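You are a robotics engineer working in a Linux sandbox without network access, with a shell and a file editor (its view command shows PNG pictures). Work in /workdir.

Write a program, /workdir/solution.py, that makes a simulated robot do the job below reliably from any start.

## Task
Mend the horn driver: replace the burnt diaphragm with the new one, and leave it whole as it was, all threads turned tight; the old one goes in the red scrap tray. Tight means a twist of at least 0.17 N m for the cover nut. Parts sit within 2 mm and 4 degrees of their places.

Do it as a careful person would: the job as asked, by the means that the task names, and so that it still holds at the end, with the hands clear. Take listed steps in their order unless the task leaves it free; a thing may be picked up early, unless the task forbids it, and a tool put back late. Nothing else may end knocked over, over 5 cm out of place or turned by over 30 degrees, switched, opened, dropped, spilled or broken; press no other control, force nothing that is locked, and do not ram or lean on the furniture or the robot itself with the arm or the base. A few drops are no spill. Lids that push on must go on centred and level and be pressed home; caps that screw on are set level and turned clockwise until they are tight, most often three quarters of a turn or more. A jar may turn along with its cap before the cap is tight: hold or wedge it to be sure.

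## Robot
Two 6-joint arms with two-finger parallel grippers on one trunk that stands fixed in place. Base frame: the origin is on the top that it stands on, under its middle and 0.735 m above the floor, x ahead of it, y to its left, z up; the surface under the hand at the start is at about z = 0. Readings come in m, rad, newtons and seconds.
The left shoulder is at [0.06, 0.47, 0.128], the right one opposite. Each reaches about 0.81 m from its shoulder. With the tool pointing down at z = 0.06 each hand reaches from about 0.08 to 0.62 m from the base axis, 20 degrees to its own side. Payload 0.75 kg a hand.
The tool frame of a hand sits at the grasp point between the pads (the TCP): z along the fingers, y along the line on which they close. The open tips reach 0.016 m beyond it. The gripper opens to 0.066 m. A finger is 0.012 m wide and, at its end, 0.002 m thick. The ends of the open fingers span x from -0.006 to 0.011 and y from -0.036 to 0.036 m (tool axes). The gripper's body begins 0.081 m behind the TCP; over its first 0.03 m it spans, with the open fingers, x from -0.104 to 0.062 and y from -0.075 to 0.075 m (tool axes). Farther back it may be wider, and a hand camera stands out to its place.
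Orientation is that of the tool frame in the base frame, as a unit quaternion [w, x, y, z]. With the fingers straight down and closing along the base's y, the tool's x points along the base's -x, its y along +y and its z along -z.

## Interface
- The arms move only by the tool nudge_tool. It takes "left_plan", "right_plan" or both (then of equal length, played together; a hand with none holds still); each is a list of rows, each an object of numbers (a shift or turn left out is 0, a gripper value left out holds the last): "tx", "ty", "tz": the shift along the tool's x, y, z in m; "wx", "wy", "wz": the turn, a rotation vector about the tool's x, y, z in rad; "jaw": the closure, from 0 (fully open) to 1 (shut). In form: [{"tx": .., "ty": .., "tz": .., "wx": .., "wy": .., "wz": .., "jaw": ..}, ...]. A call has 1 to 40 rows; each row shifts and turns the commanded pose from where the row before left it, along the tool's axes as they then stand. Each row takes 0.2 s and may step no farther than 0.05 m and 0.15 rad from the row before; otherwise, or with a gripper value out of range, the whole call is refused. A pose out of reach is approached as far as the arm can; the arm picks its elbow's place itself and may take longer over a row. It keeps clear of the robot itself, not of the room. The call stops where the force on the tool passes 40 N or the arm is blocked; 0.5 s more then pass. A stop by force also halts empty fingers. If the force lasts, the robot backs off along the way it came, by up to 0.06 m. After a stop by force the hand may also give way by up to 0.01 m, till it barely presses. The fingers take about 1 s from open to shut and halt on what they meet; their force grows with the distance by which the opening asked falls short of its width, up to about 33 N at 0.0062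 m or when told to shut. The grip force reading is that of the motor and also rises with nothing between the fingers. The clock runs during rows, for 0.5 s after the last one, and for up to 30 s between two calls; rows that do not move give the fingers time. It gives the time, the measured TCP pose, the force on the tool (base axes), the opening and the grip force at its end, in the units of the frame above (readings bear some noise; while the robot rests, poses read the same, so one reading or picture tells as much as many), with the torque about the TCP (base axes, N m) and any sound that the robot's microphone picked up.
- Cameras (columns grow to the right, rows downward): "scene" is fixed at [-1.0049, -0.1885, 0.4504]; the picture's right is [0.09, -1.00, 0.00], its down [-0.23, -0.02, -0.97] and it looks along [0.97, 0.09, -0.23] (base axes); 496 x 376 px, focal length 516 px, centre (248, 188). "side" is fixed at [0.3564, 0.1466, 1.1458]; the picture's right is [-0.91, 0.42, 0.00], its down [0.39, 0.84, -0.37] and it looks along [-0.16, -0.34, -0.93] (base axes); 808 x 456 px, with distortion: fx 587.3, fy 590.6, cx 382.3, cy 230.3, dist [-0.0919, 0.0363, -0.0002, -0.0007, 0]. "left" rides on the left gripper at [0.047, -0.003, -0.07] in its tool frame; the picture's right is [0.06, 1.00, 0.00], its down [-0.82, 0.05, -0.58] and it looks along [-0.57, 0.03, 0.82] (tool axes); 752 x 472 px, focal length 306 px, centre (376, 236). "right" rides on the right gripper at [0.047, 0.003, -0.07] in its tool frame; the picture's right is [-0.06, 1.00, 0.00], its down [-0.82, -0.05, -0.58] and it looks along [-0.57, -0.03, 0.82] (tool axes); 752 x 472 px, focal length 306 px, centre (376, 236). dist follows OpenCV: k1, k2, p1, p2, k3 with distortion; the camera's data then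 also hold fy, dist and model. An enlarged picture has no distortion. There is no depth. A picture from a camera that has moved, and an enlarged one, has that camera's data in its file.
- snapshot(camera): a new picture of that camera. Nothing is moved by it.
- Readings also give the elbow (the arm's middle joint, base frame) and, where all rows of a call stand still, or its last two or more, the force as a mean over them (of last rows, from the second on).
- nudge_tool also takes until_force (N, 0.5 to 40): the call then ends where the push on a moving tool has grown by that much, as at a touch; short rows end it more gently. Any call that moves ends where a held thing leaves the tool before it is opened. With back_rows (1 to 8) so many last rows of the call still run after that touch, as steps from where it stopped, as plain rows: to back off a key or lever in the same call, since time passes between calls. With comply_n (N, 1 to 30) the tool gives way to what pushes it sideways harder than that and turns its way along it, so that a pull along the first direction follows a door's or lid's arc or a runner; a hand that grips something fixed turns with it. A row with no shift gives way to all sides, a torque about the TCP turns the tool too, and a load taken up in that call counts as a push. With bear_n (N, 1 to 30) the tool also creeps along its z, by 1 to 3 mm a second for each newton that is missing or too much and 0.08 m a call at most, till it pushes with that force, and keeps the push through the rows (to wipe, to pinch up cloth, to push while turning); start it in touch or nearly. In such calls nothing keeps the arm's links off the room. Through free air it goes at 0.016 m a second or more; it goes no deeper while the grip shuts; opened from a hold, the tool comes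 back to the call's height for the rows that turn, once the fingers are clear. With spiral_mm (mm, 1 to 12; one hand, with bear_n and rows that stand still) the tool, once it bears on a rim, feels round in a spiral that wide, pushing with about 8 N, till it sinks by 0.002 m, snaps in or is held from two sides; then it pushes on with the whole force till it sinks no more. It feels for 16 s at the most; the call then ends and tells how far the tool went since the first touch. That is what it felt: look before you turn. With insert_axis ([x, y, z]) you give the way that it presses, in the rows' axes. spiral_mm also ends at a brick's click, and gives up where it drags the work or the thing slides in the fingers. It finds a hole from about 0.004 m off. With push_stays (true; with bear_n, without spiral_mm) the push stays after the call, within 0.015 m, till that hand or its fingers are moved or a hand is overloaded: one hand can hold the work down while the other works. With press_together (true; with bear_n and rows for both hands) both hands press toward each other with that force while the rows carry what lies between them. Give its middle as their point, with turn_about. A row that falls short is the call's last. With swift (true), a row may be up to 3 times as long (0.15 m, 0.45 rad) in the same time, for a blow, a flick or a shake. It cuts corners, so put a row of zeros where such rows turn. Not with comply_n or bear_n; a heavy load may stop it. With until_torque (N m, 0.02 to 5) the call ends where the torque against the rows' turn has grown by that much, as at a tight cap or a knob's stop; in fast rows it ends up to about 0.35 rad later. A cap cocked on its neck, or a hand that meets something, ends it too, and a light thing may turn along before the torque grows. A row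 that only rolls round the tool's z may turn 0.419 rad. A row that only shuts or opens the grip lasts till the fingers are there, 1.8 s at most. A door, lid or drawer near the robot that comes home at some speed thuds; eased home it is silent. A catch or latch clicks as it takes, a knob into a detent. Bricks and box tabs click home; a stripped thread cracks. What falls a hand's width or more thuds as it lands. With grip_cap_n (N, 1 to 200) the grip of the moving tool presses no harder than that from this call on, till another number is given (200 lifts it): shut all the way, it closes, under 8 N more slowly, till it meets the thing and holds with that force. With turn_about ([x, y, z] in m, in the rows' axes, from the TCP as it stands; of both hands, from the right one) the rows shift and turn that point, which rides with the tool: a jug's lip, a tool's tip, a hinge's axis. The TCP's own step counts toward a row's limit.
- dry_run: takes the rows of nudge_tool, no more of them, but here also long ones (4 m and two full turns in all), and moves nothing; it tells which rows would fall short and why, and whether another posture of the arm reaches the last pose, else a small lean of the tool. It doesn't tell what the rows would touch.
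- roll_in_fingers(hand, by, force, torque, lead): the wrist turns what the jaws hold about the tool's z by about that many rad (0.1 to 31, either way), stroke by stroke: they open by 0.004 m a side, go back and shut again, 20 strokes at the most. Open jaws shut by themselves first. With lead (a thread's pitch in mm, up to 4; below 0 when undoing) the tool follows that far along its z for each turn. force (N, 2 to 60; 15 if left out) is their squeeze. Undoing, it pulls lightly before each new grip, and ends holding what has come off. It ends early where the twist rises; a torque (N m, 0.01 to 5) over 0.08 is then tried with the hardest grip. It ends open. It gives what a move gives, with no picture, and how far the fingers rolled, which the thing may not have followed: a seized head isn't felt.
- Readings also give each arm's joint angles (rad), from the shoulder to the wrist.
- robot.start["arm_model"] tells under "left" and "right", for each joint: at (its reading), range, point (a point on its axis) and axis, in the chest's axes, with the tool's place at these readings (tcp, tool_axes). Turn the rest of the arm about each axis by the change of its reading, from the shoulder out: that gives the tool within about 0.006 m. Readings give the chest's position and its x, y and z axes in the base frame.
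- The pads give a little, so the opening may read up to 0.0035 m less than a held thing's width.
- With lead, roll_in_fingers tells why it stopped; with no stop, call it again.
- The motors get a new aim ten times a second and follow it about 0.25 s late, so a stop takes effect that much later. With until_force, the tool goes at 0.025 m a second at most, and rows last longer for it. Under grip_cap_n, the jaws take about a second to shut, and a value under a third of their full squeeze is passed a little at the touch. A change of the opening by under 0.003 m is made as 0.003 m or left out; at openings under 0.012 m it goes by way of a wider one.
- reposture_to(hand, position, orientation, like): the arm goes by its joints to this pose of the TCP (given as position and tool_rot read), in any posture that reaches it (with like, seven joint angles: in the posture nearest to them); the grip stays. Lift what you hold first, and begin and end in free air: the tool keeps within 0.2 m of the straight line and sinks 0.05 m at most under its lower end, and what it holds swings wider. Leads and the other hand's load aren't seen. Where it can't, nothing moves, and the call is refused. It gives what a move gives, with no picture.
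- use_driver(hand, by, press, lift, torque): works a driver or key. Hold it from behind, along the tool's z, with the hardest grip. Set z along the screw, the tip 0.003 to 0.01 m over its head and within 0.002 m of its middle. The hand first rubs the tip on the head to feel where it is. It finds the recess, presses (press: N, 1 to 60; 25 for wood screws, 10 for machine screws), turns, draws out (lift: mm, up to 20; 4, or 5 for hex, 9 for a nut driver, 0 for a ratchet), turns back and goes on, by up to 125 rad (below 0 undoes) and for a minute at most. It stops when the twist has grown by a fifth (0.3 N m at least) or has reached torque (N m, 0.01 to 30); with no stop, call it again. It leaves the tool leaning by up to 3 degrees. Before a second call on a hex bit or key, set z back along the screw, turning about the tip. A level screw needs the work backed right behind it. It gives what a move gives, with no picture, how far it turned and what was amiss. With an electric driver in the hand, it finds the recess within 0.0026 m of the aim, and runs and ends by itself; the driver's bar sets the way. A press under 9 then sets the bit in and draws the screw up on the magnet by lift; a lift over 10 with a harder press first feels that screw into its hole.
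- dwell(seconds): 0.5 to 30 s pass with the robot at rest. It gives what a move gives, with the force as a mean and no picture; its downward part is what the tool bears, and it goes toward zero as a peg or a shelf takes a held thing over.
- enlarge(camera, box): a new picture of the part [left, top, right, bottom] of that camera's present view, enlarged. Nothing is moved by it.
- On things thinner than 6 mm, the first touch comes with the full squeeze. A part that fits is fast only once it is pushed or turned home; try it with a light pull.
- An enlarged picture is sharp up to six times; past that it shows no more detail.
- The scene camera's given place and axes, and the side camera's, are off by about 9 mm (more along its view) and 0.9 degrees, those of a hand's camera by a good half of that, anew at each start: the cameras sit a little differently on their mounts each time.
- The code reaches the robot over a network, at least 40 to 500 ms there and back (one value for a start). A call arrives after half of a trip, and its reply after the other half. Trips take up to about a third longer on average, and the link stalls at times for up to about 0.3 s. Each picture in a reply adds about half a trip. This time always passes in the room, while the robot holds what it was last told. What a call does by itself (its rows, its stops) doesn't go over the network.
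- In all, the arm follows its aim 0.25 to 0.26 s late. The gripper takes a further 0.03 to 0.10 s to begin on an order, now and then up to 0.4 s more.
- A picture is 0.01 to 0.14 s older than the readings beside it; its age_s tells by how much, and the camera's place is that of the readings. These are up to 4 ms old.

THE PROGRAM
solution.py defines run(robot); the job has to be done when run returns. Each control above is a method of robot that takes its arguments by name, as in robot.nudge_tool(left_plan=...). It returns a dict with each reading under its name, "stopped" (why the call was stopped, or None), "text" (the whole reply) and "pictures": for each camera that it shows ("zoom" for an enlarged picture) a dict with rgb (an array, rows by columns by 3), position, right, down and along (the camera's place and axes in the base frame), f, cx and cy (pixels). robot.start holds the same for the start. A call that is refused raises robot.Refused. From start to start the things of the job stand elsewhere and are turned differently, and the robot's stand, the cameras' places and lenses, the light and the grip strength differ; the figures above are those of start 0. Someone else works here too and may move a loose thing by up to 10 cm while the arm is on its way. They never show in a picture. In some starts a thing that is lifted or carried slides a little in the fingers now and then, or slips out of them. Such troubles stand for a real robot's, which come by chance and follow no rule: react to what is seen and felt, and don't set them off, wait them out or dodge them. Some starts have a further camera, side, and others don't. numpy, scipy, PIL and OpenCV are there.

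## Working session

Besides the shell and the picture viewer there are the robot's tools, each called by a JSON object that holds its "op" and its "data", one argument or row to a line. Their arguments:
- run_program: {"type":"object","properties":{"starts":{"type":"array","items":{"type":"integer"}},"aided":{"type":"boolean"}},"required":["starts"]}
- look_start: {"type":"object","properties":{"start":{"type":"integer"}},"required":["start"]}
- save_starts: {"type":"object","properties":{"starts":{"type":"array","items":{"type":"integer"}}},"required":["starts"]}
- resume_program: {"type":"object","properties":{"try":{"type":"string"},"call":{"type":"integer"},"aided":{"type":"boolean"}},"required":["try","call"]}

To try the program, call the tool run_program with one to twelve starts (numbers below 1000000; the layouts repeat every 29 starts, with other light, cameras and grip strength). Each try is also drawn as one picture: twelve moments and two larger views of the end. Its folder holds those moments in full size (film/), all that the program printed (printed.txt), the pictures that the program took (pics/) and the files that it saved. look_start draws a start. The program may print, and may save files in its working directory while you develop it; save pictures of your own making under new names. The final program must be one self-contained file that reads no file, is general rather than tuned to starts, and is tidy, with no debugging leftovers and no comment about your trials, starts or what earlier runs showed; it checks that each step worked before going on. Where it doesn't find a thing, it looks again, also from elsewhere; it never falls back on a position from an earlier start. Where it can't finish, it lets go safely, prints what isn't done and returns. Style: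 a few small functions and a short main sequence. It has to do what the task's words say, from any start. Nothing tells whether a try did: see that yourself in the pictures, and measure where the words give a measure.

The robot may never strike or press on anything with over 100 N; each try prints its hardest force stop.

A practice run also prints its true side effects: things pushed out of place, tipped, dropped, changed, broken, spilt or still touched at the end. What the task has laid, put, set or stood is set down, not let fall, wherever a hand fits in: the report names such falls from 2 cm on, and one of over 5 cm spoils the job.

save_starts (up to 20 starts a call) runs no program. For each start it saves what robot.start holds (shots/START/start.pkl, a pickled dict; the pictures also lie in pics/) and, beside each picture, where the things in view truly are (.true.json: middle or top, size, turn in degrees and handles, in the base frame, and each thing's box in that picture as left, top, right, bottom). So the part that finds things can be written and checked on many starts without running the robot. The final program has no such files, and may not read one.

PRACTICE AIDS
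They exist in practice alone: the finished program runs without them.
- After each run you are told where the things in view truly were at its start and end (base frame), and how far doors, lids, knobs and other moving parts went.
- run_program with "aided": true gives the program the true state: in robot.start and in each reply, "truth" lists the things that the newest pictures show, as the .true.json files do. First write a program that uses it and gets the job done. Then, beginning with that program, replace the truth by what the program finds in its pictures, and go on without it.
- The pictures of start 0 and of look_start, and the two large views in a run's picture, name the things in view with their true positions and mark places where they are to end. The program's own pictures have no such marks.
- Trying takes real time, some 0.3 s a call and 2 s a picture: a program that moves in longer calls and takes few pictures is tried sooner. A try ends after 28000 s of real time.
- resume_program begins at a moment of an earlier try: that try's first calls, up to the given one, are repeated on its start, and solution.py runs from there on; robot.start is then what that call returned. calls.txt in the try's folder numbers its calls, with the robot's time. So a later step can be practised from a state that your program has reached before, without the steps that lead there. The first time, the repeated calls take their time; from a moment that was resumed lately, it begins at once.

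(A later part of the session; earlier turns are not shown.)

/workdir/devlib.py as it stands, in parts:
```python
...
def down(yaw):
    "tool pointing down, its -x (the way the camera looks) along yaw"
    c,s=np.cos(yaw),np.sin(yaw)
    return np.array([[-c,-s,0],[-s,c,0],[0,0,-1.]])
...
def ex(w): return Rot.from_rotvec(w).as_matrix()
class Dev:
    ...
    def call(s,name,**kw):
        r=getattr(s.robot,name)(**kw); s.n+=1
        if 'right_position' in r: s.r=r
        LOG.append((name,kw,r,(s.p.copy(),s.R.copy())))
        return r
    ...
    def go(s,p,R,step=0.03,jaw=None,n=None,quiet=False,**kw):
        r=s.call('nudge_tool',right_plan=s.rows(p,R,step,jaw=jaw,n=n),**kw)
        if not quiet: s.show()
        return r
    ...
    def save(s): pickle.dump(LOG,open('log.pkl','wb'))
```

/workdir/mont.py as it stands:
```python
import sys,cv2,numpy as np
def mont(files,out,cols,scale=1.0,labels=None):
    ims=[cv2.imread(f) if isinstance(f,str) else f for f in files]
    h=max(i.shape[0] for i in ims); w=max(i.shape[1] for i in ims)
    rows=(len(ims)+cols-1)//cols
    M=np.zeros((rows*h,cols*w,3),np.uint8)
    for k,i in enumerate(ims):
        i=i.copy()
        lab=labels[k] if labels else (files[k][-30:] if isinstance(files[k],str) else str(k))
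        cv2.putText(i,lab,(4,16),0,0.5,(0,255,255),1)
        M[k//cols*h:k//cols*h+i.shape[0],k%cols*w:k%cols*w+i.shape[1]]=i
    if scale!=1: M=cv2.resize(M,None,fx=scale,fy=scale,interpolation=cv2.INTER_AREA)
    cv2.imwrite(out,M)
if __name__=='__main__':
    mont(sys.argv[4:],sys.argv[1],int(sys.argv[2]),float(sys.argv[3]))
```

{"op": "run_program", "data": {
  "starts": [5],
  "aided": true
}}

```text
start 5: the program ran to its end; ended at 57 s after 63 calls; force stops 0; side effects: none; picture: runs/004_start5/film.png
truly, at the start (base frame, m): new diaphragm middle [0.069, -0.08, 0.011], turned 102.0 degrees; back cover middle [0.216, -0.145, 0.073], turned -45.0 degrees; cover nut middle [0.185, -0.114, 0.072], turned -45.0 degrees; cover nut middle [0.247, -0.176, 0.072], turned -45.0 degrees; red scrap tray top [0.364, -0.308, 0.004], turned -45.0 degrees; red scrap tray middle [0.364, -0.308, 0.015], turned -45.0 degrees; leaflet middle [0.424, 0.007, 0.133], turned -47.0 degrees
truly, at the end (base frame, m): new diaphragm middle [0.069, -0.08, 0.011], turned 102.0 degrees; back cover middle [0.216, -0.145, 0.073], turned -45.0 degrees; cover nut middle [0.185, -0.114, 0.072], turned -45.0 degrees; cover nut middle [0.247, -0.176, 0.072], turned -45.0 degrees; red scrap tray top [0.364, -0.308, 0.004], turned -45.0 degrees; leaflet middle [0.424, 0.007, 0.133], turned -47.0 degrees; red scrap tray middle [0.364, -0.308, 0.015], turned -45.0 degrees
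 [0.5, 2.4, -2.2] T [0.21, -0.03, -0.02] gap 0.0 26.1 None
      q [1.236, 0.134, 0.0, 1.796, -0.009, 1.229, 2.025]
52  t 47.0 cmd [ 0.1849 -0.1139  0.121 ] err mm [ 0.3127 -1.3127 -8.6   ] deg [-1.23  0.02 -0.03] F [0.6, 2.6, -2.8] T [0.19, -0.07, -0.01] gap 0.0 25.5 None
      q [1.236, 0.134, 0.0, 1.794, -0.009, 1.232, 2.025]
53  t 47.9 cmd [ 0.1849 -0.1139  0.122 ] err mm [ 0.1127 -2.0127 -9.3   ] deg [-1.38 -0.05 -0.03] F [1.0, 0.5, -4.0] T [0.2, -0.06, 0.03] gap 0.0 26.0 None
      q [1.236, 0.134, 0.0, 1.794, -0.009, 1.236, 2.025]
54  t 48.9 cmd [ 0.1849 -0.1139  0.123 ] err mm [  0.2127  -1.9127 -10.    ] deg [-1.28 -0.09 -0.03] F [-1.0, -0.4, -4.6] T [0.21, -0.03, 0.02] gap 0.0 25.4 None
      q [1.236, 0.134, 0.0, 1.794, -0.009, 1.236, 2.025]
55  t 49.8 cmd [ 0.1849 -0.1139  0.122 ] err mm [ 0.1127 -1.6127 -8.7   ] deg [-1.28 -0.09 -0.03] F [0.4, 1.0, -2.4] T [0.14, -0.04, 0.01] gap 0.0 25.3 None
      q [1.236, 0.133, 0.0, 1.792, -0.009, 1.237, 2.025]
56  t 50.7 cmd [ 0.1849 -0.1139  0.121 ] err mm [ 0.2127 -1.5127 -7.5   ] deg [-1.28 -0.09 -0.03] F [0.2, 1.7, -1.8] T [0.02, -0.01, -0.01] gap 0.0 25.3 None
      q [1.236, 0.133, 0.0, 1.792, -0.009, 1.237, 2.025]
57  t 51.6 cmd [ 0.1849 -0.1139  0.12  ] err mm [ 0.4127 -1.1127 -6.3   ] deg [-1.17 -0.13 -0.03] F [1.3, 4.8, -0.1] T [-0.22, 0.11, -0.03] gap 0.0 26.0 None
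      q [1.236, 0.133, 0.0, 1.792, -0.009, 1.236, 2.025]
58  t 52.6 cmd [ 0.1849 -0.1139  0.119 ] err mm [ 0.6127 -0.9127 -4.9   ] deg [-1.07 -0.18 -0.03] F [1.2, 4.3, -0.2] T [-0.16, 0.11, -0.02] gap 0.0 25.5 None
      q [1.236, 0.133, 0.0, 1.792, -0.009, 1.232, 2.025]
59  t 53.5 cmd [ 0.1849 -0.1139  0.118 ] err mm [ 0.6127 -0.9127 -3.9   ] deg [-0.92 -0.12 -0.03] F [0.8, 4.0, 0.3] T [-0.17, 0.07, -0.03] gap 0.0 25.8 None
      q [1.236, 0.133, 0.0, 1.792, -0.009, 1.232, 2.025]
60  t 54.4 cmd [ 0.1849 -0.1139  0.117 ] err mm [ 0.8127 -0.5127 -2.9   ] deg [-0.85 -0.27 -0.03] F [1.3, 5.5, 0.9] T [-0.17, 0.06, -0.01] gap 0.0 25.9 None
      q [1.236, 0.131, 0.0, 1.794, -0.009, 1.229, 2.025]
61  t 55.3 cmd [ 0.1849 -0.1139  0.116 ] err mm [ 0.7127 -0.3127 -3.    ] deg [-0.75 -0.31 -0.03] F [1.5, 4.6, 1.2] T [-0.19, 0.07, -0.05] gap 0.0 25.3 None
      q [1.236, 0.131, 0.0, 1.798, -0.009, 1.223, 2.025]
62  t 56.3 cmd [ 0.1849 -0.1139  0.115 ] err mm [ 0.7127 -0.4127 -2.2   ] deg [-0.75 -0.31 -0.03] F [1.4, 4.3, 1.7] T [-0.17, 0.08, -0.02] gap 0.0 25.6 None
      q [1.236, 0.131, 0.0, 1.798, -0.009, 1.223, 2.025]
every row is in reach
```

```bash
cd /workdir; ls runs; cat $(ls -d runs/* | tail -1)/printed.txt
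```

```text
003_start5
004_start5
/workdir/runs/004_start5 True
1  t 2.5 cmd [ 0.1948 -0.1238  0.22  ] err mm [-2.2868 -2.8132 -1.    ] deg [-0.93  0.14  0.23] F [-2.3, -3.9, -2.4] T [-0.19, 0.08, 0.0] gap 0.066 0.2 None
time_s: 2.5
left_position: [0.3954, 0.4705, 0.2029]
left_tool_rot: [-0.007, 0.001, 1.0, -0.001]
left_ft_force: [2.5, -0.3, 1.7]
left_ft_torque: [0.04, 0.14, 0.02]
left_finger_gap: 0.066
left_finger_force: 0.1
left_joint angles: [-0.002, -0.066, 0.0, 1.733, 0.002, 1.489, -0.005]
left_elbow: [0.0999, 0.47, 0.431]
right_position: [0.1925, -0.1266, 0.219]
right_tool_rot: [0.002, 0.381, 0.925, -0.008]
right_ft_force: [-2.3, -3.9, -2.4]
right_ft_torque: [-0.19, 0.08, 0.0]
right_finger_gap: 0.066
right_finger_force: 0.2
right_joint angles: [1.204, 0.04, 0.0, 1.553, -0.003, 1.566, 1.984]
right_elbow: [0.0859, -0.4031, 0.4251]
right joints allow a turn about the tool's z of: [1.047, -5.061]
chest position: [-0.0001, 0.0001, 0.1279]
chest axes: [[1.0, 0.0, 0.0], [0.0, 1.0, 0.0], [0.0, 0.0, 1.0]] []
3  t 3.8 cmd [ 0.1948 -0.1238  0.22  ] err mm [-1.5868 -2.2132 -0.8   ] deg [-0.87 -0.01  0.08] F [-1.6, -4.6, -2.6] T [-0.18, 0.14, 0.02] gap 0.066 0.0 None
4  t 4.7 cmd [ 0.1948 -0.1238  0.22  ] err mm [-1.4868 -2.0132 -0.7   ] deg [-0.77 -0.05  0.08] F [-2.1, -4.9, -1.5] T [-0.13, 0.07, 0.0] gap 0.066 0.1 None
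5  t 6.0 cmd [ 0.1849 -0.1139  0.15  ] err mm [ 1.8127 -0.1127  3.3   ] deg [ 0.02 -0.26  0.08] F [0.8, 0.7, 3.2] T [-0.13, 0.07, 0.01] gap 0.066 0.1 None
7  t 7.5 cmd [ 0.1849 -0.1139  0.115 ] err mm [2.0127 0.7873 5.    ] deg [ 0.08 -0.41 -0.03] F [0.7, 1.2, 3.7] T [-0.13, 0.11, -0.02] gap 0.066 0.0 None
10  t 9.5 cmd [ 0.1849 -0.1139  0.115 ] err mm [2.1127 0.9873 2.8   ] deg [ 0.19 -0.45 -0.03] F [1.0, 1.4, 2.4] T [-0.16, 0.08, -0.01] gap 0.033 0.1 None
12  t 11.2 cmd [ 0.1849 -0.1139  0.115 ] err mm [2.1127 0.6873 2.4   ] deg [-0.03 -0.36 -0.03] F [1.7, 2.2, 1.7] T [-0.18, 0.1, 0.03] gap 0.0 25.7 None
15  t 12.8 cmd [ 0.1859 -0.1139  0.115 ] err mm [0.8127 0.3873 1.9   ] deg [-0.03 -0.36 -0.03] F [0.9, 2.2, 2.0] T [-0.14, 0.12, -0.04] gap 0.0 25.8 None
      q [1.232, 0.122, 0.0, 1.796, -0.007, 1.222, 2.019]
16  t 13.7 cmd [ 0.1869 -0.1139  0.115 ] err mm [-0.3873 -0.0127  1.4   ] deg [-0.03 -0.36 -0.03] F [-0.7, 2.3, 1.8] T [-0.14, 0.08, -0.02] gap 0.0 25.2 None
      q [1.232, 0.122, 0.0, 1.798, -0.007, 1.22, 2.019]
17  t 14.6 cmd [ 0.1879 -0.1139  0.115 ] err mm [-0.2873 -0.0127  1.3   ] deg [-0.03 -0.36 -0.03] F [0.2, 1.5, 1.8] T [-0.19, 0.1, -0.02] gap 0.0 25.9 None
      q [1.23, 0.122, 0.0, 1.798, -0.007, 1.218, 2.016]
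18  t 15.5 cmd [ 0.1889 -0.1139  0.115 ] err mm [-0.2873 -0.6127  1.2   ] deg [-0.03 -0.36 -0.03] F [-0.8, -0.5, 1.0] T [-0.03, 0.08, -0.01] gap 0.0 25.9 None
      q [1.227, 0.122, 0.0, 1.798, -0.007, 1.218, 2.014]
19  t 16.5 cmd [ 0.1899 -0.1139  0.115 ] err mm [-0.9873 -0.7127  1.1   ] deg [-0.03 -0.36 -0.03] F [-1.0, -0.8, 0.3] T [0.0, 0.04, -0.05] gap 0.0 26.0 None
      q [1.227, 0.122, 0.0, 1.798, -0.007, 1.218, 2.014]
20  t 17.4 cmd [ 0.1909 -0.1139  0.115 ] err mm [-1.8873 -0.8127  1.3   ] deg [-0.03 -0.36 -0.03] F [-0.4, -0.9, 0.9] T [-0.04, 0.03, -0.04] gap 0.0 25.8 None
      q [1.225, 0.122, 0.0, 1.798, -0.007, 1.218, 2.012]
21  t 18.3 cmd [ 0.1919 -0.1139  0.115 ] err mm [-1.0873 -1.2127  0.9   ] deg [-0.03 -0.36 -0.03] F [-1.1, -2.3, 1.3] T [0.0, 0.01, -0.03] gap 0.0 25.8 None
      q [1.222, 0.122, 0.0, 1.798, -0.007, 1.218, 2.009]
22  t 19.2 cmd [ 0.1929 -0.1139  0.115 ] err mm [-0.7873 -1.6127  1.1   ] deg [-0.03 -0.36 -0.03] F [-1.9, -3.0, 0.7] T [0.01, 0.04, -0.06] gap 0.0 25.7 None
      q [1.218, 0.122, 0.0, 1.798, -0.007, 1.218, 2.005]
23  t 20.2 cmd [ 0.1919 -0.1139  0.115 ] err mm [ 0.3127 -1.6127  1.1   ] deg [-0.03 -0.36 -0.03] F [-0.7, -2.3, 1.5] T [-0.02, 0.01, 0.01] gap 0.0 25.3 None
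      q [1.218, 0.122, 0.0, 1.798, -0.007, 1.218, 2.005]
24  t 21.1 cmd [ 0.1909 -0.1139  0.115 ] err mm [ 1.3127 -1.6127  1.    ] deg [-0.03 -0.36 -0.03] F [-0.4, -0.7, 0.9] T [-0.01, 0.0, 0.01] gap 0.0 25.8 None
      q [1.218, 0.122, 0.0, 1.798, -0.007, 1.218, 2.005]
25  t 22.0 cmd [ 0.1899 -0.1139  0.115 ] err mm [ 1.4127 -1.5127  0.9   ] deg [-0.03 -0.36 -0.13] F [-0.3, -1.3, 1.0] T [-0.06, 0.05, -0.01] gap 0.0 26.1 None
      q [1.22, 0.122, 0.0, 1.798, -0.007, 1.218, 2.007]
26  t 23.0 cmd [ 0.1889 -0.1139  0.115 ] err mm [ 1.4127 -1.2127  0.8   ] deg [-0.03 -0.36 -0.13] F [0.0, -1.4, -0.2] T [-0.07, 0.06, 0.03] gap 0.0 25.3 None
      q [1.222, 0.124, 0.0, 1.798, -0.007, 1.218, 2.011]
27  t 23.9 cmd [ 0.1879 -0.1139  0.115 ] err mm [ 1.6127 -0.8127  0.6   ] deg [-0.03 -0.36 -0.13] F [-0.7, -1.2, 1.1] T [-0.19, 0.09, -0.02] gap 0.0 25.5 None
      q [1.225, 0.124, 0.0, 1.798, -0.007, 1.218, 2.012]
28  t 24.8 cmd [ 0.1869 -0.1139  0.115 ] err mm [ 2.3127 -0.8127  0.5   ] deg [-0.03 -0.36 -0.13] F [0.7, 0.6, 1.6] T [-0.07, 0.08, 0.04] gap 0.0 25.7 None
      q [1.225, 0.124, 0.0, 1.798, -0.007, 1.216, 2.012]
29  t 25.7 cmd [ 0.1859 -0.1139  0.115 ] err mm [ 2.4127 -0.3127  0.6   ] deg [-0.07 -0.47  0.08] F [0.8, 2.1, 1.3] T [-0.11, 0.1, 0.0] gap 0.0 25.9 None
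      q [1.229, 0.124, 0.0, 1.799, -0.007, 1.216, 2.016]
30  t 26.7 cmd [ 0.1849 -0.1139  0.115 ] err mm [ 2.9127 -0.2127  0.5   ] deg [-0.07 -0.47  0.08] F [1.0, 1.2, 1.9] T [-0.11, 0.04, 0.01] gap 0.0 25.8 None
      q [1.23, 0.124, 0.0, 1.799, -0.007, 1.216, 2.018]
31  t 27.6 cmd [ 0.1849 -0.1129  0.115 ] err mm [ 2.2127 -1.2127  0.3   ] deg [-0.07 -0.47  0.08] F [1.2, 1.9, 0.5] T [-0.12, 0.07, -0.03] gap 0.0 25.4 None
      q [1.232, 0.124, 0.0, 1.799, -0.007, 1.216, 2.019]
32  t 28.5 cmd [ 0.1849 -0.1119  0.115 ] err mm [ 1.7127 -2.1127 -0.4   ] deg [-0.18 -0.42 -0.03] F [-1.4, -4.4, 0.2] T [-0.01, 0.03, 0.01] gap 0.0 25.7 None
      q [1.232, 0.126, 0.0, 1.799, -0.007, 1.216, 2.021]
33  t 29.4 cmd [ 0.1849 -0.1109  0.115 ] err mm [ 1.5127 -2.6127 -1.4   ] deg [-0.28 -0.38 -0.13] F [-0.3, -4.4, -1.1] T [0.15, 0.01, -0.01] gap 0.0 25.6 None
      q [1.234, 0.129, 0.0, 1.799, -0.007, 1.216, 2.023]
34  t 30.4 cmd [ 0.1849 -0.1099  0.115 ] err mm [ 1.6127 -2.7127 -1.4   ] deg [-0.39 -0.34 -0.13] F [-1.3, -5.7, -0.3] T [0.23, -0.03, -0.01] gap 0.0 25.8 None
      q [1.236, 0.133, 0.0, 1.794, -0.007, 1.22, 2.025]
35  t 31.3 cmd [ 0.1849 -0.1089  0.115 ] err mm [ 1.8127 -2.7127 -1.    ] deg [-0.39 -0.34 -0.13] F [-0.1, -5.2, -1.6] T [0.22, -0.01, 0.04] gap 0.0 25.9 None
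      q [1.236, 0.134, 0.0, 1.789, -0.007, 1.22, 2.025]
36  t 32.2 cmd [ 0.1849 -0.1079  0.115 ] err mm [ 1.9127 -2.5127 -1.2   ] deg [-0.39 -0.34 -0.13] F [-1.8, -6.2, -1.3] T [0.19, -0.03, -0.02] gap 0.0 25.7 None
      q [1.236, 0.138, 0.0, 1.785, -0.007, 1.222, 2.025]
37  t 33.1 cmd [ 0.1849 -0.1069  0.115 ] err mm [ 2.0127 -2.6127 -1.2   ] deg [-0.39 -0.34 -0.13] F [-1.1, -5.8, -1.5] T [0.18, -0.02, -0.01] gap 0.0 25.7 None
      q [1.237, 0.141, 0.0, 1.78, -0.009, 1.223, 2.026]
38  t 34.1 cmd [ 0.1849 -0.1059  0.115 ] err mm [ 2.0127 -3.4127 -1.1   ] deg [-0.39 -0.34 -0.13] F [-1.4, -5.4, -1.2] T [0.15, -0.06, -0.02] gap 0.0 25.9 None
      q [1.237, 0.141, 0.0, 1.778, -0.009, 1.223, 2.026]
39  t 35.0 cmd [ 0.1849 -0.1069  0.115 ] err mm [ 2.1127 -2.2127 -1.    ] deg [-0.39 -0.34 -0.13] F [-1.1, -4.8, -1.8] T [0.21, -0.04, 0.02] gap 0.0 25.4 None
      q [1.237, 0.141, 0.0, 1.778, -0.009, 1.223, 2.026]
40  t 35.9 cmd [ 0.1849 -0.1079  0.115 ] err mm [ 2.1127 -1.1127 -0.9   ] deg [-0.28 -0.38 -0.13] F [-1.7, -2.9, -0.3] T [0.0, 0.03, -0.04] gap 0.0 26.0 None
      q [1.237, 0.141, 0.0, 1.778, -0.009, 1.225, 2.026]
41  t 36.8 cmd [ 0.1849 -0.1089  0.115 ] err mm [ 2.1127 -0.1127 -0.9   ] deg [-0.28 -0.38 -0.13] F [-0.4, -0.1, 0.1] T [-0.01, 0.04, -0.01] gap 0.0 25.8 None
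      q [1.237, 0.141, 0.0, 1.778, -0.009, 1.225, 2.026]
42  t 37.8 cmd [ 0.1849 -0.1099  0.115 ] err mm [ 2.1127  0.7873 -1.    ] deg [-0.39 -0.34 -0.13] F [0.8, 2.4, 1.6] T [-0.07, 0.09, 0.02] gap 0.0 25.4 None
      q [1.237, 0.141, 0.0, 1.778, -0.009, 1.223, 2.026]
43  t 38.7 cmd [ 0.1849 -0.1109  0.115 ] err mm [ 1.6127  0.8873 -1.8   ] deg [-0.54 -0.4  -0.03] F [1.5, 3.9, 1.5] T [-0.15, 0.06, 0.0] gap 0.0 25.6 None
      q [1.237, 0.141, 0.0, 1.782, -0.009, 1.223, 2.026]
44  t 39.6 cmd [ 0.1849 -0.1119  0.115 ] err mm [ 1.2127  0.3873 -3.2   ] deg [-0.75 -0.31 -0.13] F [1.7, 4.3, 0.9] T [-0.2, 0.1, 0.01] gap 0.0 25.9 None
      q [1.237, 0.141, 0.0, 1.787, -0.009, 1.223, 2.026]
45  t 40.5 cmd [ 0.1849 -0.1129  0.115 ] err mm [ 0.9127  0.3873 -4.2   ] deg [-0.96 -0.22 -0.18] F [2.4, 6.3, -0.4] T [-0.21, 0.1, -0.02] gap 0.0 25.7 None
      q [1.237, 0.141, 0.0, 1.791, -0.009, 1.222, 2.026]
46  t 41.5 cmd [ 0.1849 -0.1139  0.115 ] err mm [ 0.5127  0.5873 -4.9   ] deg [-0.92 -0.12 -0.18] F [1.9, 6.7, 0.4] T [-0.12, 0.09, 0.0] gap 0.0 25.1 None
      q [1.237, 0.14, 0.0, 1.796, -0.009, 1.222, 2.026]
47  t 42.4 cmd [ 0.1849 -0.1139  0.116 ] err mm [ 0.7127  0.3873 -5.4   ] deg [-0.96 -0.22 -0.03] F [1.6, 6.6, -0.1] T [-0.03, 0.07, 0.0] gap 0.0 25.9 None
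      q [1.236, 0.138, 0.0, 1.796, -0.009, 1.222, 2.025]
48  t 43.3 cmd [ 0.1849 -0.1139  0.117 ] err mm [ 0.9127  0.2873 -6.2   ] deg [-0.96 -0.22 -0.03] F [1.8, 3.4, -2.1] T [0.21, -0.04, -0.01] gap 0.0 25.9 None
      q [1.236, 0.138, 0.0, 1.796, -0.009, 1.222, 2.025]
49  t 44.2 cmd [ 0.1849 -0.1139  0.118 ] err mm [ 0.4127 -0.3127 -7.    ] deg [-1.17 -0.13 -0.03] F [0.4, 2.6, -3.4] T [0.16, -0.06, -0.02] gap 0.0 26.1 None
      q [1.236, 0.138, 0.0, 1.796, -0.009, 1.225, 2.025]
50  t 45.2 cmd [ 0.1849 -0.1139  0.119 ] err mm [ 0.4127 -1.0127 -7.8   ] deg [-1.17 -0.13 -0.03] F [1.5, 0.8, -3.8] T [0.19, 0.0, -0.02] gap 0.0 25.9 None
      q [1.236, 0.138, 0.0, 1.796, -0.009, 1.229, 2.025]
51  t 46.1 cmd [ 0.1849 -0.1139  0.12  ] err mm [ 0.4127 -0.9127 -8.    ] deg [-1.17 -0.13 -0.03] F [0.5, 2.4, -2.2] T [0.21, -0.03, -0.02] gap 0.0 26.1 None
      q [1.236, 0.134, 0.0, 1.796, -0.009, 1.229, 2.025]
52  t 47.0 cmd [ 0.1849 -0.1139  0.121 ] err mm [ 0.3127 -1.3127 -8.6   ] deg [-1.23  0.02 -0.03] F [0.6, 2.6, -2.8] T [0.19, -0.07, -0.01] gap 0.0 25.5 None
      q [1.236, 0.134, 0.0, 1.794, -0.009, 1.232, 2.025]
53  t 47.9 cmd [ 0.1849 -0.1139  0.122 ] err mm [ 0.1127 -2.0127 -9.3   ] deg [-1.38 -0.05 -0.03] F [1.0, 0.5, -4.0] T [0.2, -0.06, 0.03] gap 0.0 26.0 None
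      q [1.236, 0.134, 0.0, 1.794, -0.009, 1.236, 2.025]
54  t 48.9 cmd [ 0.1849 -0.1139  0.123 ] err mm [  0.2127  -1.9127 -10.    ] deg [-1.28 -0.09 -0.03] F [-1.0, -0.4, -4.6] T [0.21, -0.03, 0.02] gap 0.0 25.4 None
      q [1.236, 0.134, 0.0, 1.794, -0.009, 1.236, 2.025]
55  t 49.8 cmd [ 0.1849 -0.1139  0.122 ] err mm [ 0.1127 -1.6127 -8.7   ] deg [-1.28 -0.09 -0.03] F [0.4, 1.0, -2.4] T [0.14, -0.04, 0.01] gap 0.0 25.3 None
      q [1.236, 0.133, 0.0, 1.792, -0.009, 1.237, 2.025]
56  t 50.7 cmd [ 0.1849 -0.1139  0.121 ] err mm [ 0.2127 -1.5127 -7.5   ] deg [-1.28 -0.09 -0.03] F [0.2, 1.7, -1.8] T [0.02, -0.01, -0.01] gap 0.0 25.3 None
      q [1.236, 0.133, 0.0, 1.792, -0.009, 1.237, 2.025]
57  t 51.6 cmd [ 0.1849 -0.1139  0.12  ] err mm [ 0.4127 -1.1127 -6.3   ] deg [-1.17 -0.13 -0.03] F [1.3, 4.8, -0.1] T [-0.22, 0.11, -0.03] gap 0.0 26.0 None
      q [1.236, 0.133, 0.0, 1.792, -0.009, 1.236, 2.025]
58  t 52.6 cmd [ 0.1849 -0.1139  0.119 ] err mm [ 0.6127 -0.9127 -4.9   ] deg [-1.07 -0.18 -0.03] F [1.2, 4.3, -0.2] T [-0.16, 0.11, -0.02] gap 0.0 25.5 None
      q [1.236, 0.133, 0.0, 1.792, -0.009, 1.232, 2.025]
59  t 53.5 cmd [ 0.1849 -0.1139  0.118 ] err mm [ 0.6127 -0.9127 -3.9   ] deg [-0.92 -0.12 -0.03] F [0.8, 4.0, 0.3] T [-0.17, 0.07, -0.03] gap 0.0 25.8 None
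      q [1.236, 0.133, 0.0, 1.792, -0.009, 1.232, 2.025]
60  t 54.4 cmd [ 0.1849 -0.1139  0.117 ] err mm [ 0.8127 -0.5127 -2.9   ] deg [-0.85 -0.27 -0.03] F [1.3, 5.5, 0.9] T [-0.17, 0.06, -0.01] gap 0.0 25.9 None
      q [1.236, 0.131, 0.0, 1.794, -0.009, 1.229, 2.025]
61  t 55.3 cmd [ 0.1849 -0.1139  0.116 ] err mm [ 0.7127 -0.3127 -3.    ] deg [-0.75 -0.31 -0.03] F [1.5, 4.6, 1.2] T [-0.19, 0.07, -0.05] gap 0.0 25.3 None
      q [1.236, 0.131, 0.0, 1.798, -0.009, 1.223, 2.025]
62  t 56.3 cmd [ 0.1849 -0.1139  0.115 ] err mm [ 0.7127 -0.4127 -2.2   ] deg [-0.75 -0.31 -0.03] F [1.4, 4.3, 1.7] T [-0.17, 0.08, -0.02] gap 0.0 25.6 None
      q [1.236, 0.131, 0.0, 1.798, -0.009, 1.223, 2.025]
every row is in reach
```

```bash
cd /workdir; ls runs/004_start5/pics/*.png | tr '\n' ' '; python3 mont.py v/a.png 2 1 $(ls runs/004_start5/pics/*_right.png | tail -n +2 | head -4); python3 mont.py v/b.png 2 1 $(ls runs/004_start5/pics/*_zoom.png) $(ls runs/004_start5/pics/*_right.png | tail -n 1)
```

```text
runs/004_start5/pics/000_left.png runs/004_start5/pics/000_right.png runs/004_start5/pics/000_scene.png runs/004_start5/pics/000_side.png runs/004_start5/pics/002_right.png runs/004_start5/pics/007_right.png runs/004_start5/pics/009_right.png runs/004_start5/pics/010_zoom.png runs/004_start5/pics/012_right.png runs/004_start5/pics/015_right.png runs/004_start5/pics/016_zoom.png 
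```

View /workdir/v/a.png

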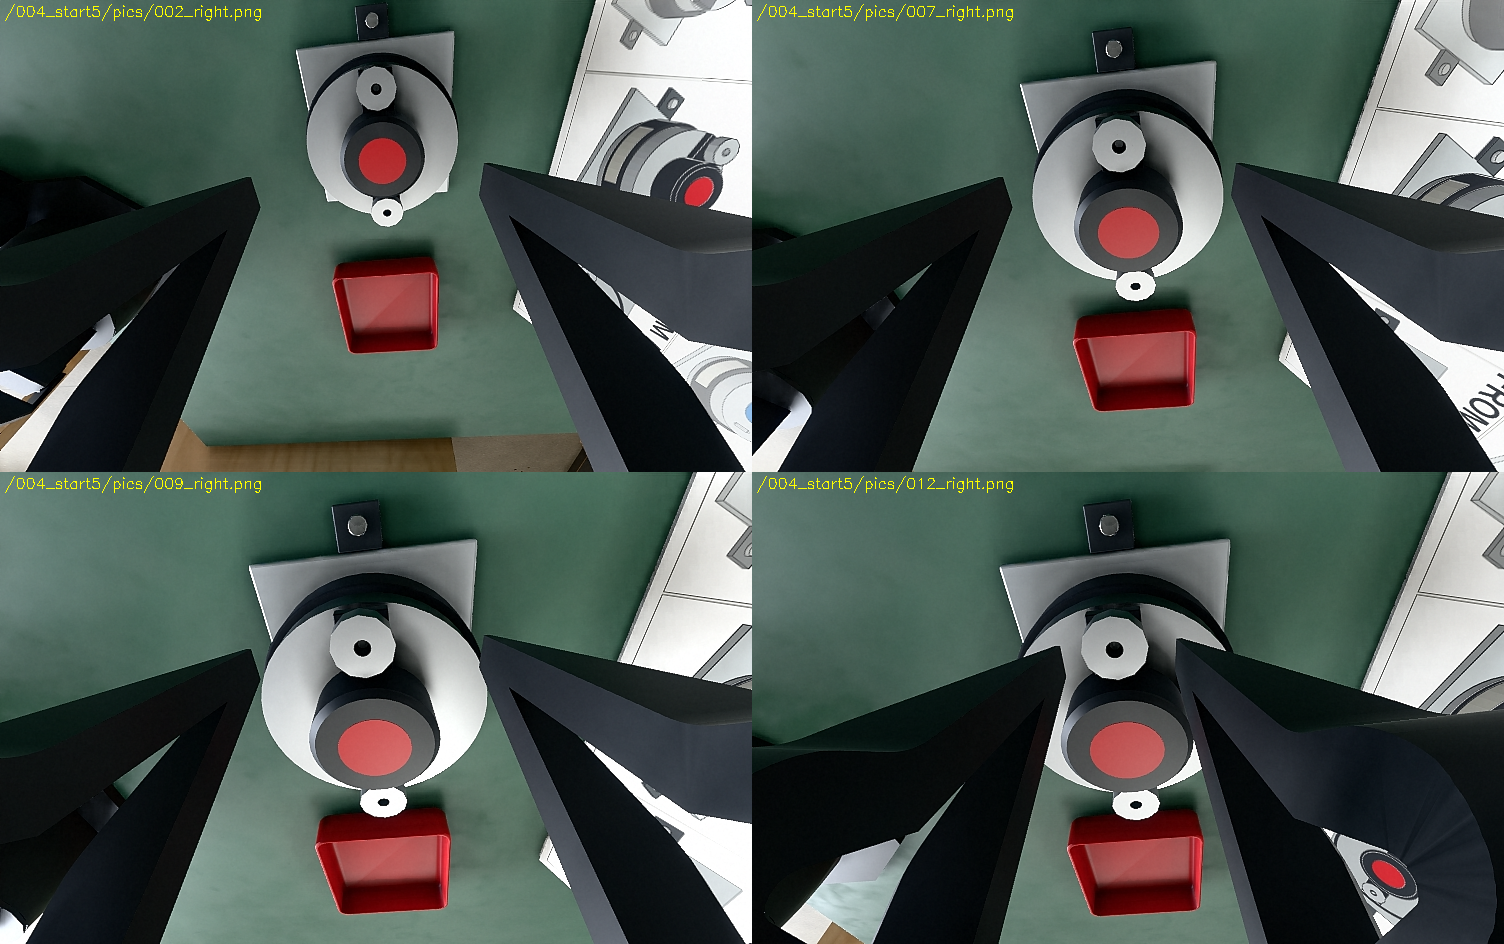

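View /workdir/v/b.png

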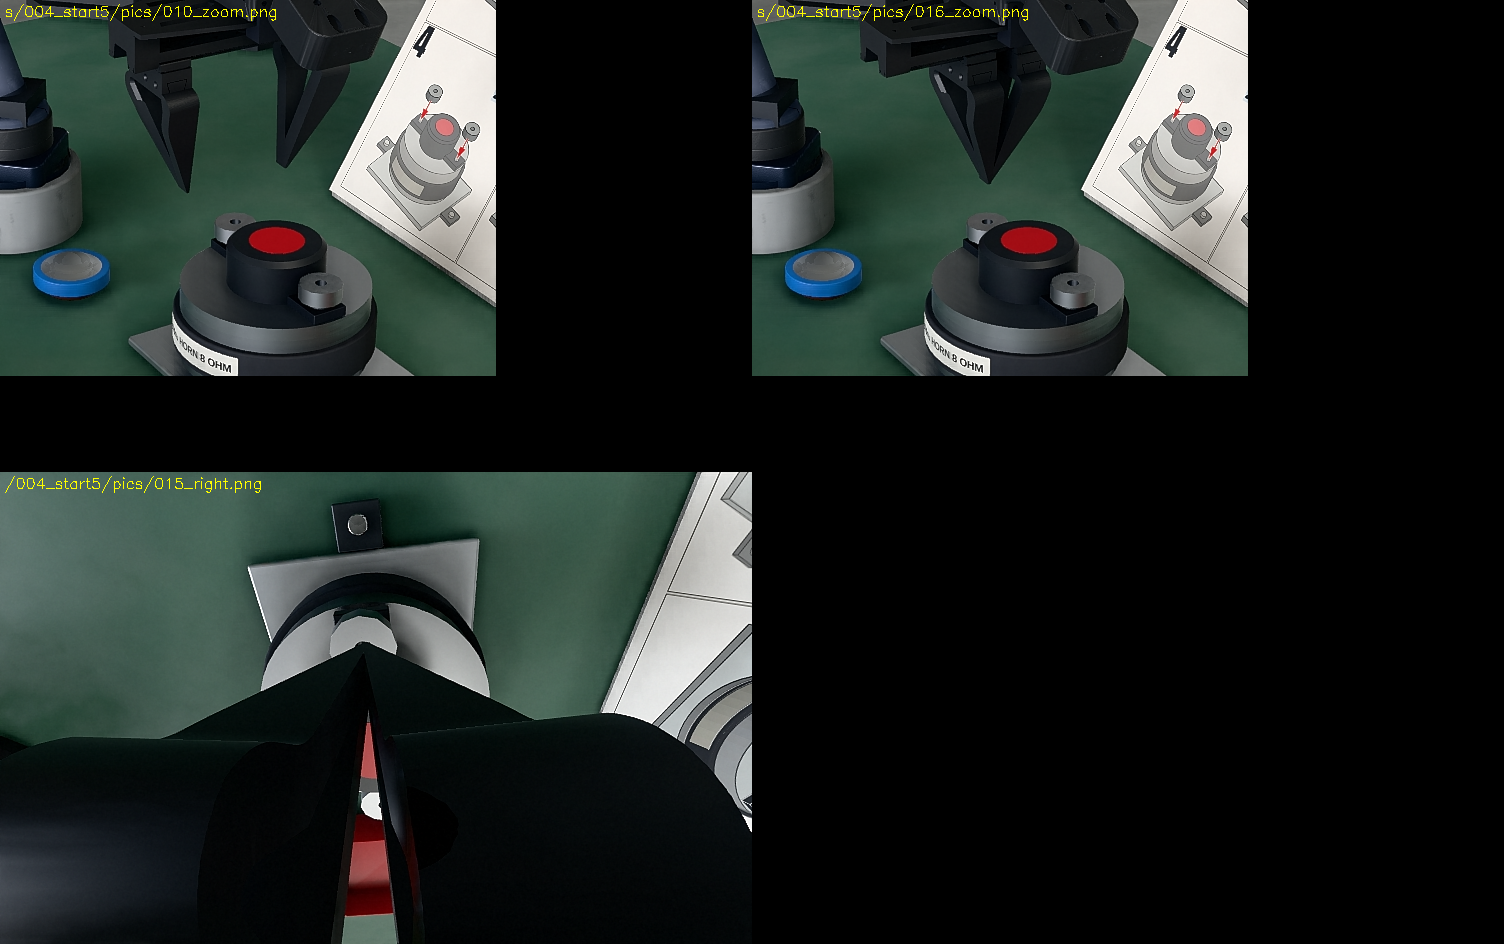

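```bash
cd /workdir; cat > body.py <<'E'
def run(robot):
    d=Dev(robot)
    T={t['name']:t for t in robot.start['truth']}
    C=np.array(T['back cover']['centre'])*[1,1,0]; u=np.array([1,-1,0])/2**.5; v=np.array([1,1,0])/2**.5
    R=down(np.radians(-45))
    def view(p,R,zoom=None):
        d.go(p,R,quiet=True); d.go(p,R,quiet=True,n=2)
        d.call('snapshot',camera='right')
        if zoom: d.call('enlarge',camera='right',box=zoom)
    d.go(C-0.2*v+[0,0,0.15],R,quiet=True)
    for j in [0,0.12,0.25,0.45,0.62,0.8]:
        d.go(d.p,R,jaw=j,quiet=True); d.call('snapshot',camera='right')
    d.go(d.p,R,jaw=0,quiet=True)
    view(C-0.044*u+[0,0,0.22],R,[236,20,516,220])
    view(C-0.044*u+[0,0,0.15],R,[200,30,552,300])
    view(C-0.044*u+[0,0,0.115],R,[200,30,552,330])
    view(C+[0,0,0.12],R,[200,0,552,280])
    view(C+0.044*u+[0,0,0.12],R)
    view(C-0.02*u+[0,0,0.14],ex(0.5*v*-1)@R,[200,30,552,330])
    view(C-0.044*u+[0,0,0.13],down(np.radians(-10)))
    view(C-0.044*u+[0,0,0.13],down(np.radians(-80)))
    R=down(np.radians(30))
    view(C-0.044*v+[0,0,0.2],R)
    R=down(np.radians(135))
    view(C+0.044*u+[0,0,0.2],R,[236,20,516,220])
    view(C+0.044*u+[0,0,0.115],R,[200,30,552,330])
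    view(C+0.044*u+[0,0,0.13],down(np.radians(100)))
    view(C+0.044*u+[0,0,0.13],down(np.radians(170)))
    view(C+0.03*u+[0,0,0.14],ex(0.5*v)@R,[200,30,552,330])
    d.save()
E
cat devlib.py body.py > solution.py
```

```text
(no output)
```

{"op": "run_program", "data": {
  "starts": [1,3,6,10],
  "aided": true
}}

```text
start 1: the program ran to its end; ended at 55 s after 64 calls; force stops 0; side effects: none; picture: runs/005_start1/film.png
truly, at the start (base frame, m): new diaphragm middle [0.077, -0.173, 0.011], turned 44.0 degrees; back cover middle [0.216, -0.145, 0.073], turned -45.0 degrees; cover nut middle [0.185, -0.114, 0.072], turned -45.0 degrees; cover nut middle [0.247, -0.176, 0.072], turned -45.0 degrees; red scrap tray top [0.364, -0.308, 0.004], turned -45.0 degrees; red scrap tray middle [0.364, -0.308, 0.015], turned -45.0 degrees; leaflet middle [0.411, -0.016, 0.133], turned -53.0 degrees
truly, at the end (base frame, m): new diaphragm middle [0.077, -0.173, 0.011], turned 44.0 degrees; back cover middle [0.216, -0.145, 0.073], turned -45.0 degrees; cover nut middle [0.185, -0.114, 0.072], turned -45.0 degrees; cover nut middle [0.247, -0.176, 0.072], turned -45.0 degrees; red scrap tray top [0.364, -0.308, 0.004], turned -45.0 degrees; leaflet middle [0.411, -0.016, 0.133], turned -53.0 degrees; red scrap tray middle [0.364, -0.308, 0.015], turned -45.0 degrees

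start 3: the program ran to its end; ended at 65 s after 64 calls; force stops 0; side effects: none; picture: runs/005_start3/film.png
truly, at the start (base frame, m): new diaphragm middle [0.054, -0.098, 0.011], turned 47.0 degrees; back cover middle [0.216, -0.145, 0.073], turned -45.0 degrees; cover nut middle [0.185, -0.114, 0.072], turned -45.0 degrees; cover nut middle [0.247, -0.176, 0.072], turned -45.0 degrees; red scrap tray top [0.364, -0.308, 0.004], turned -45.0 degrees; red scrap tray middle [0.364, -0.308, 0.015], turned -45.0 degrees; leaflet middle [0.406, 0.0, 0.133], turned -46.0 degrees
truly, at the end (base frame, m): new diaphragm middle [0.054, -0.098, 0.011], turned 47.0 degrees; back cover middle [0.216, -0.145, 0.073], turned -45.0 degrees; cover nut middle [0.185, -0.114, 0.072], turned -45.0 degrees; cover nut middle [0.247, -0.176, 0.072], turned -45.0 degrees; red scrap tray top [0.364, -0.308, 0.004], turned -45.0 degrees; leaflet middle [0.406, 0.0, 0.133], turned -46.0 degrees; red scrap tray middle [0.364, -0.308, 0.015], turned -45.0 degrees

start 6: the program ran to its end; ended at 56 s after 64 calls; force stops 0; side effects: none; picture: runs/005_start6/film.png
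truly, at the start (base frame, m): new diaphragm middle [0.071, -0.105, 0.011], turned 69.0 degrees; back cover middle [0.216, -0.145, 0.073], turned -45.0 degrees; cover nut middle [0.185, -0.114, 0.072], turned -45.0 degrees; cover nut middle [0.247, -0.176, 0.072], turned -45.0 degrees; red scrap tray top [0.364, -0.308, 0.004], turned -45.0 degrees; red scrap tray middle [0.364, -0.308, 0.015], turned -45.0 degrees; leaflet middle [0.439, -0.043, 0.133], turned -35.0 degrees
truly, at the end (base frame, m): new diaphragm middle [0.071, -0.105, 0.011], turned 69.0 degrees; back cover middle [0.216, -0.145, 0.073], turned -45.0 degrees; cover nut middle [0.185, -0.114, 0.072], turned -45.0 degrees; cover nut middle [0.247, -0.176, 0.072], turned -45.0 degrees; red scrap tray top [0.364, -0.308, 0.004], turned -45.0 degrees; red scrap tray middle [0.364, -0.308, 0.015], turned -45.0 degrees; leaflet middle [0.439, -0.043, 0.133], turned -35.0 degrees

start 10: the program ran to its end; ended at 76 s after 64 calls; force stops 0; side effects: none; picture: runs/005_start10/film.png
truly, at the start (base frame, m): new diaphragm middle [0.05, -0.104, 0.011], turned 60.0 degrees; back cover middle [0.216, -0.145, 0.073], turned -45.0 degrees; cover nut middle [0.185, -0.114, 0.072], turned -45.0 degrees; cover nut middle [0.247, -0.176, 0.072], turned -45.0 degrees; red scrap tray top [0.364, -0.308, 0.004], turned -45.0 degrees; red scrap tray middle [0.364, -0.308, 0.015], turned -45.0 degrees; leaflet middle [0.449, -0.037, 0.133], turned -43.0 degrees
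truly, at the end (base frame, m): new diaphragm middle [0.05, -0.104, 0.011], turned 60.0 degrees; back cover middle [0.216, -0.145, 0.073], turned -45.0 degrees; cover nut middle [0.185, -0.114, 0.072], turned -45.0 degrees; cover nut middle [0.247, -0.176, 0.072], turned -45.0 degrees; red scrap tray top [0.364, -0.308, 0.004], turned -45.0 degrees; red scrap tray middle [0.364, -0.308, 0.015], turned -45.0 degrees; leaflet middle [0.449, -0.037, 0.133], turned -43.0 degrees
```

```bash
cd /workdir; ls -l --time-style=full-iso runs/*/printed.txt runs/*/solution.py runs/*/log.pkl
```

```text
-rw-r--r-- 1 agent agent     3495 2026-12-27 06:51:44.660282184 +0000 runs/003_start5/printed.txt
-rw-r--r-- 1 agent agent      579 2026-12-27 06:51:32.888554345 +0000 runs/003_start5/solution.py
-rw-r--r-- 1 agent agent 10429513 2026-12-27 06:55:42.160282184 +0000 runs/004_start5/log.pkl
-rw-r--r-- 1 agent agent    12228 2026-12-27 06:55:42.134721158 +0000 runs/004_start5/printed.txt
-rw-r--r-- 1 agent agent     2997 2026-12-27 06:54:30.257247661 +0000 runs/004_start5/solution.py
-rw-r--r-- 1 agent agent 33785939 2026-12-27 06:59:24.572282184 +0000 runs/005_start1/log.pkl
-rw-r--r-- 1 agent agent        0 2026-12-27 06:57:54.327405491 +0000 runs/005_start1/printed.txt
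-rw-r--r-- 1 agent agent     3356 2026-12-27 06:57:53.663867074 +0000 runs/005_start1/solution.py
-rw-r--r-- 1 agent agent 33785868 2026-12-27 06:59:46.480282184 +0000 runs/005_start10/log.pkl
-rw-r--r-- 1 agent agent        0 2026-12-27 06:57:59.658746756 +0000 runs/005_start10/printed.txt
-rw-r--r-- 1 agent agent     3356 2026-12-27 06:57:58.975528532 +0000 runs/005_start10/solution.py
-rw-r--r-- 1 agent agent 33785964 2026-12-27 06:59:40.796282184 +0000 runs/005_start3/log.pkl
-rw-r--r-- 1 agent agent        0 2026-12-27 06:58:00.127786030 +0000 runs/005_start3/printed.txt
-rw-r--r-- 1 agent agent     3356 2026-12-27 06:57:59.474637268 +0000 runs/005_start3/solution.py
-rw-r--r-- 1 agent agent 33785861 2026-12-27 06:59:24.244282184 +0000 runs/005_start6/log.pkl
-rw-r--r-- 1 agent agent        0 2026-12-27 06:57:55.482137914 +0000 runs/005_start6/printed.txt
-rw-r--r-- 1 agent agent     3356 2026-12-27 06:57:54.801744739 +0000 runs/005_start6/solution.py
```

```bash
cd /workdir; df -h . | tail -1; ls runs/005_start1/pics/*zoom.png | tr '\n' ' '; python3 - <<'E'
import glob
from mont import mont
z=lambda s:sorted(glob.glob(f'runs/005_start{s}/pics/*zoom.png'))
mont([z(1)[2],z(3)[3],z(6)[4],z(10)[7]],'v/a.png',2)
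E
```

```text
/dev/vda        252G  1.8G   80G   3% /
runs/005_start1/pics/020_zoom.png runs/005_start1/pics/025_zoom.png runs/005_start1/pics/029_zoom.png runs/005_start1/pics/033_zoom.png runs/005_start1/pics/041_zoom.png runs/005_start1/pics/057_zoom.png runs/005_start1/pics/061_zoom.png runs/005_start1/pics/073_zoom.png 
```

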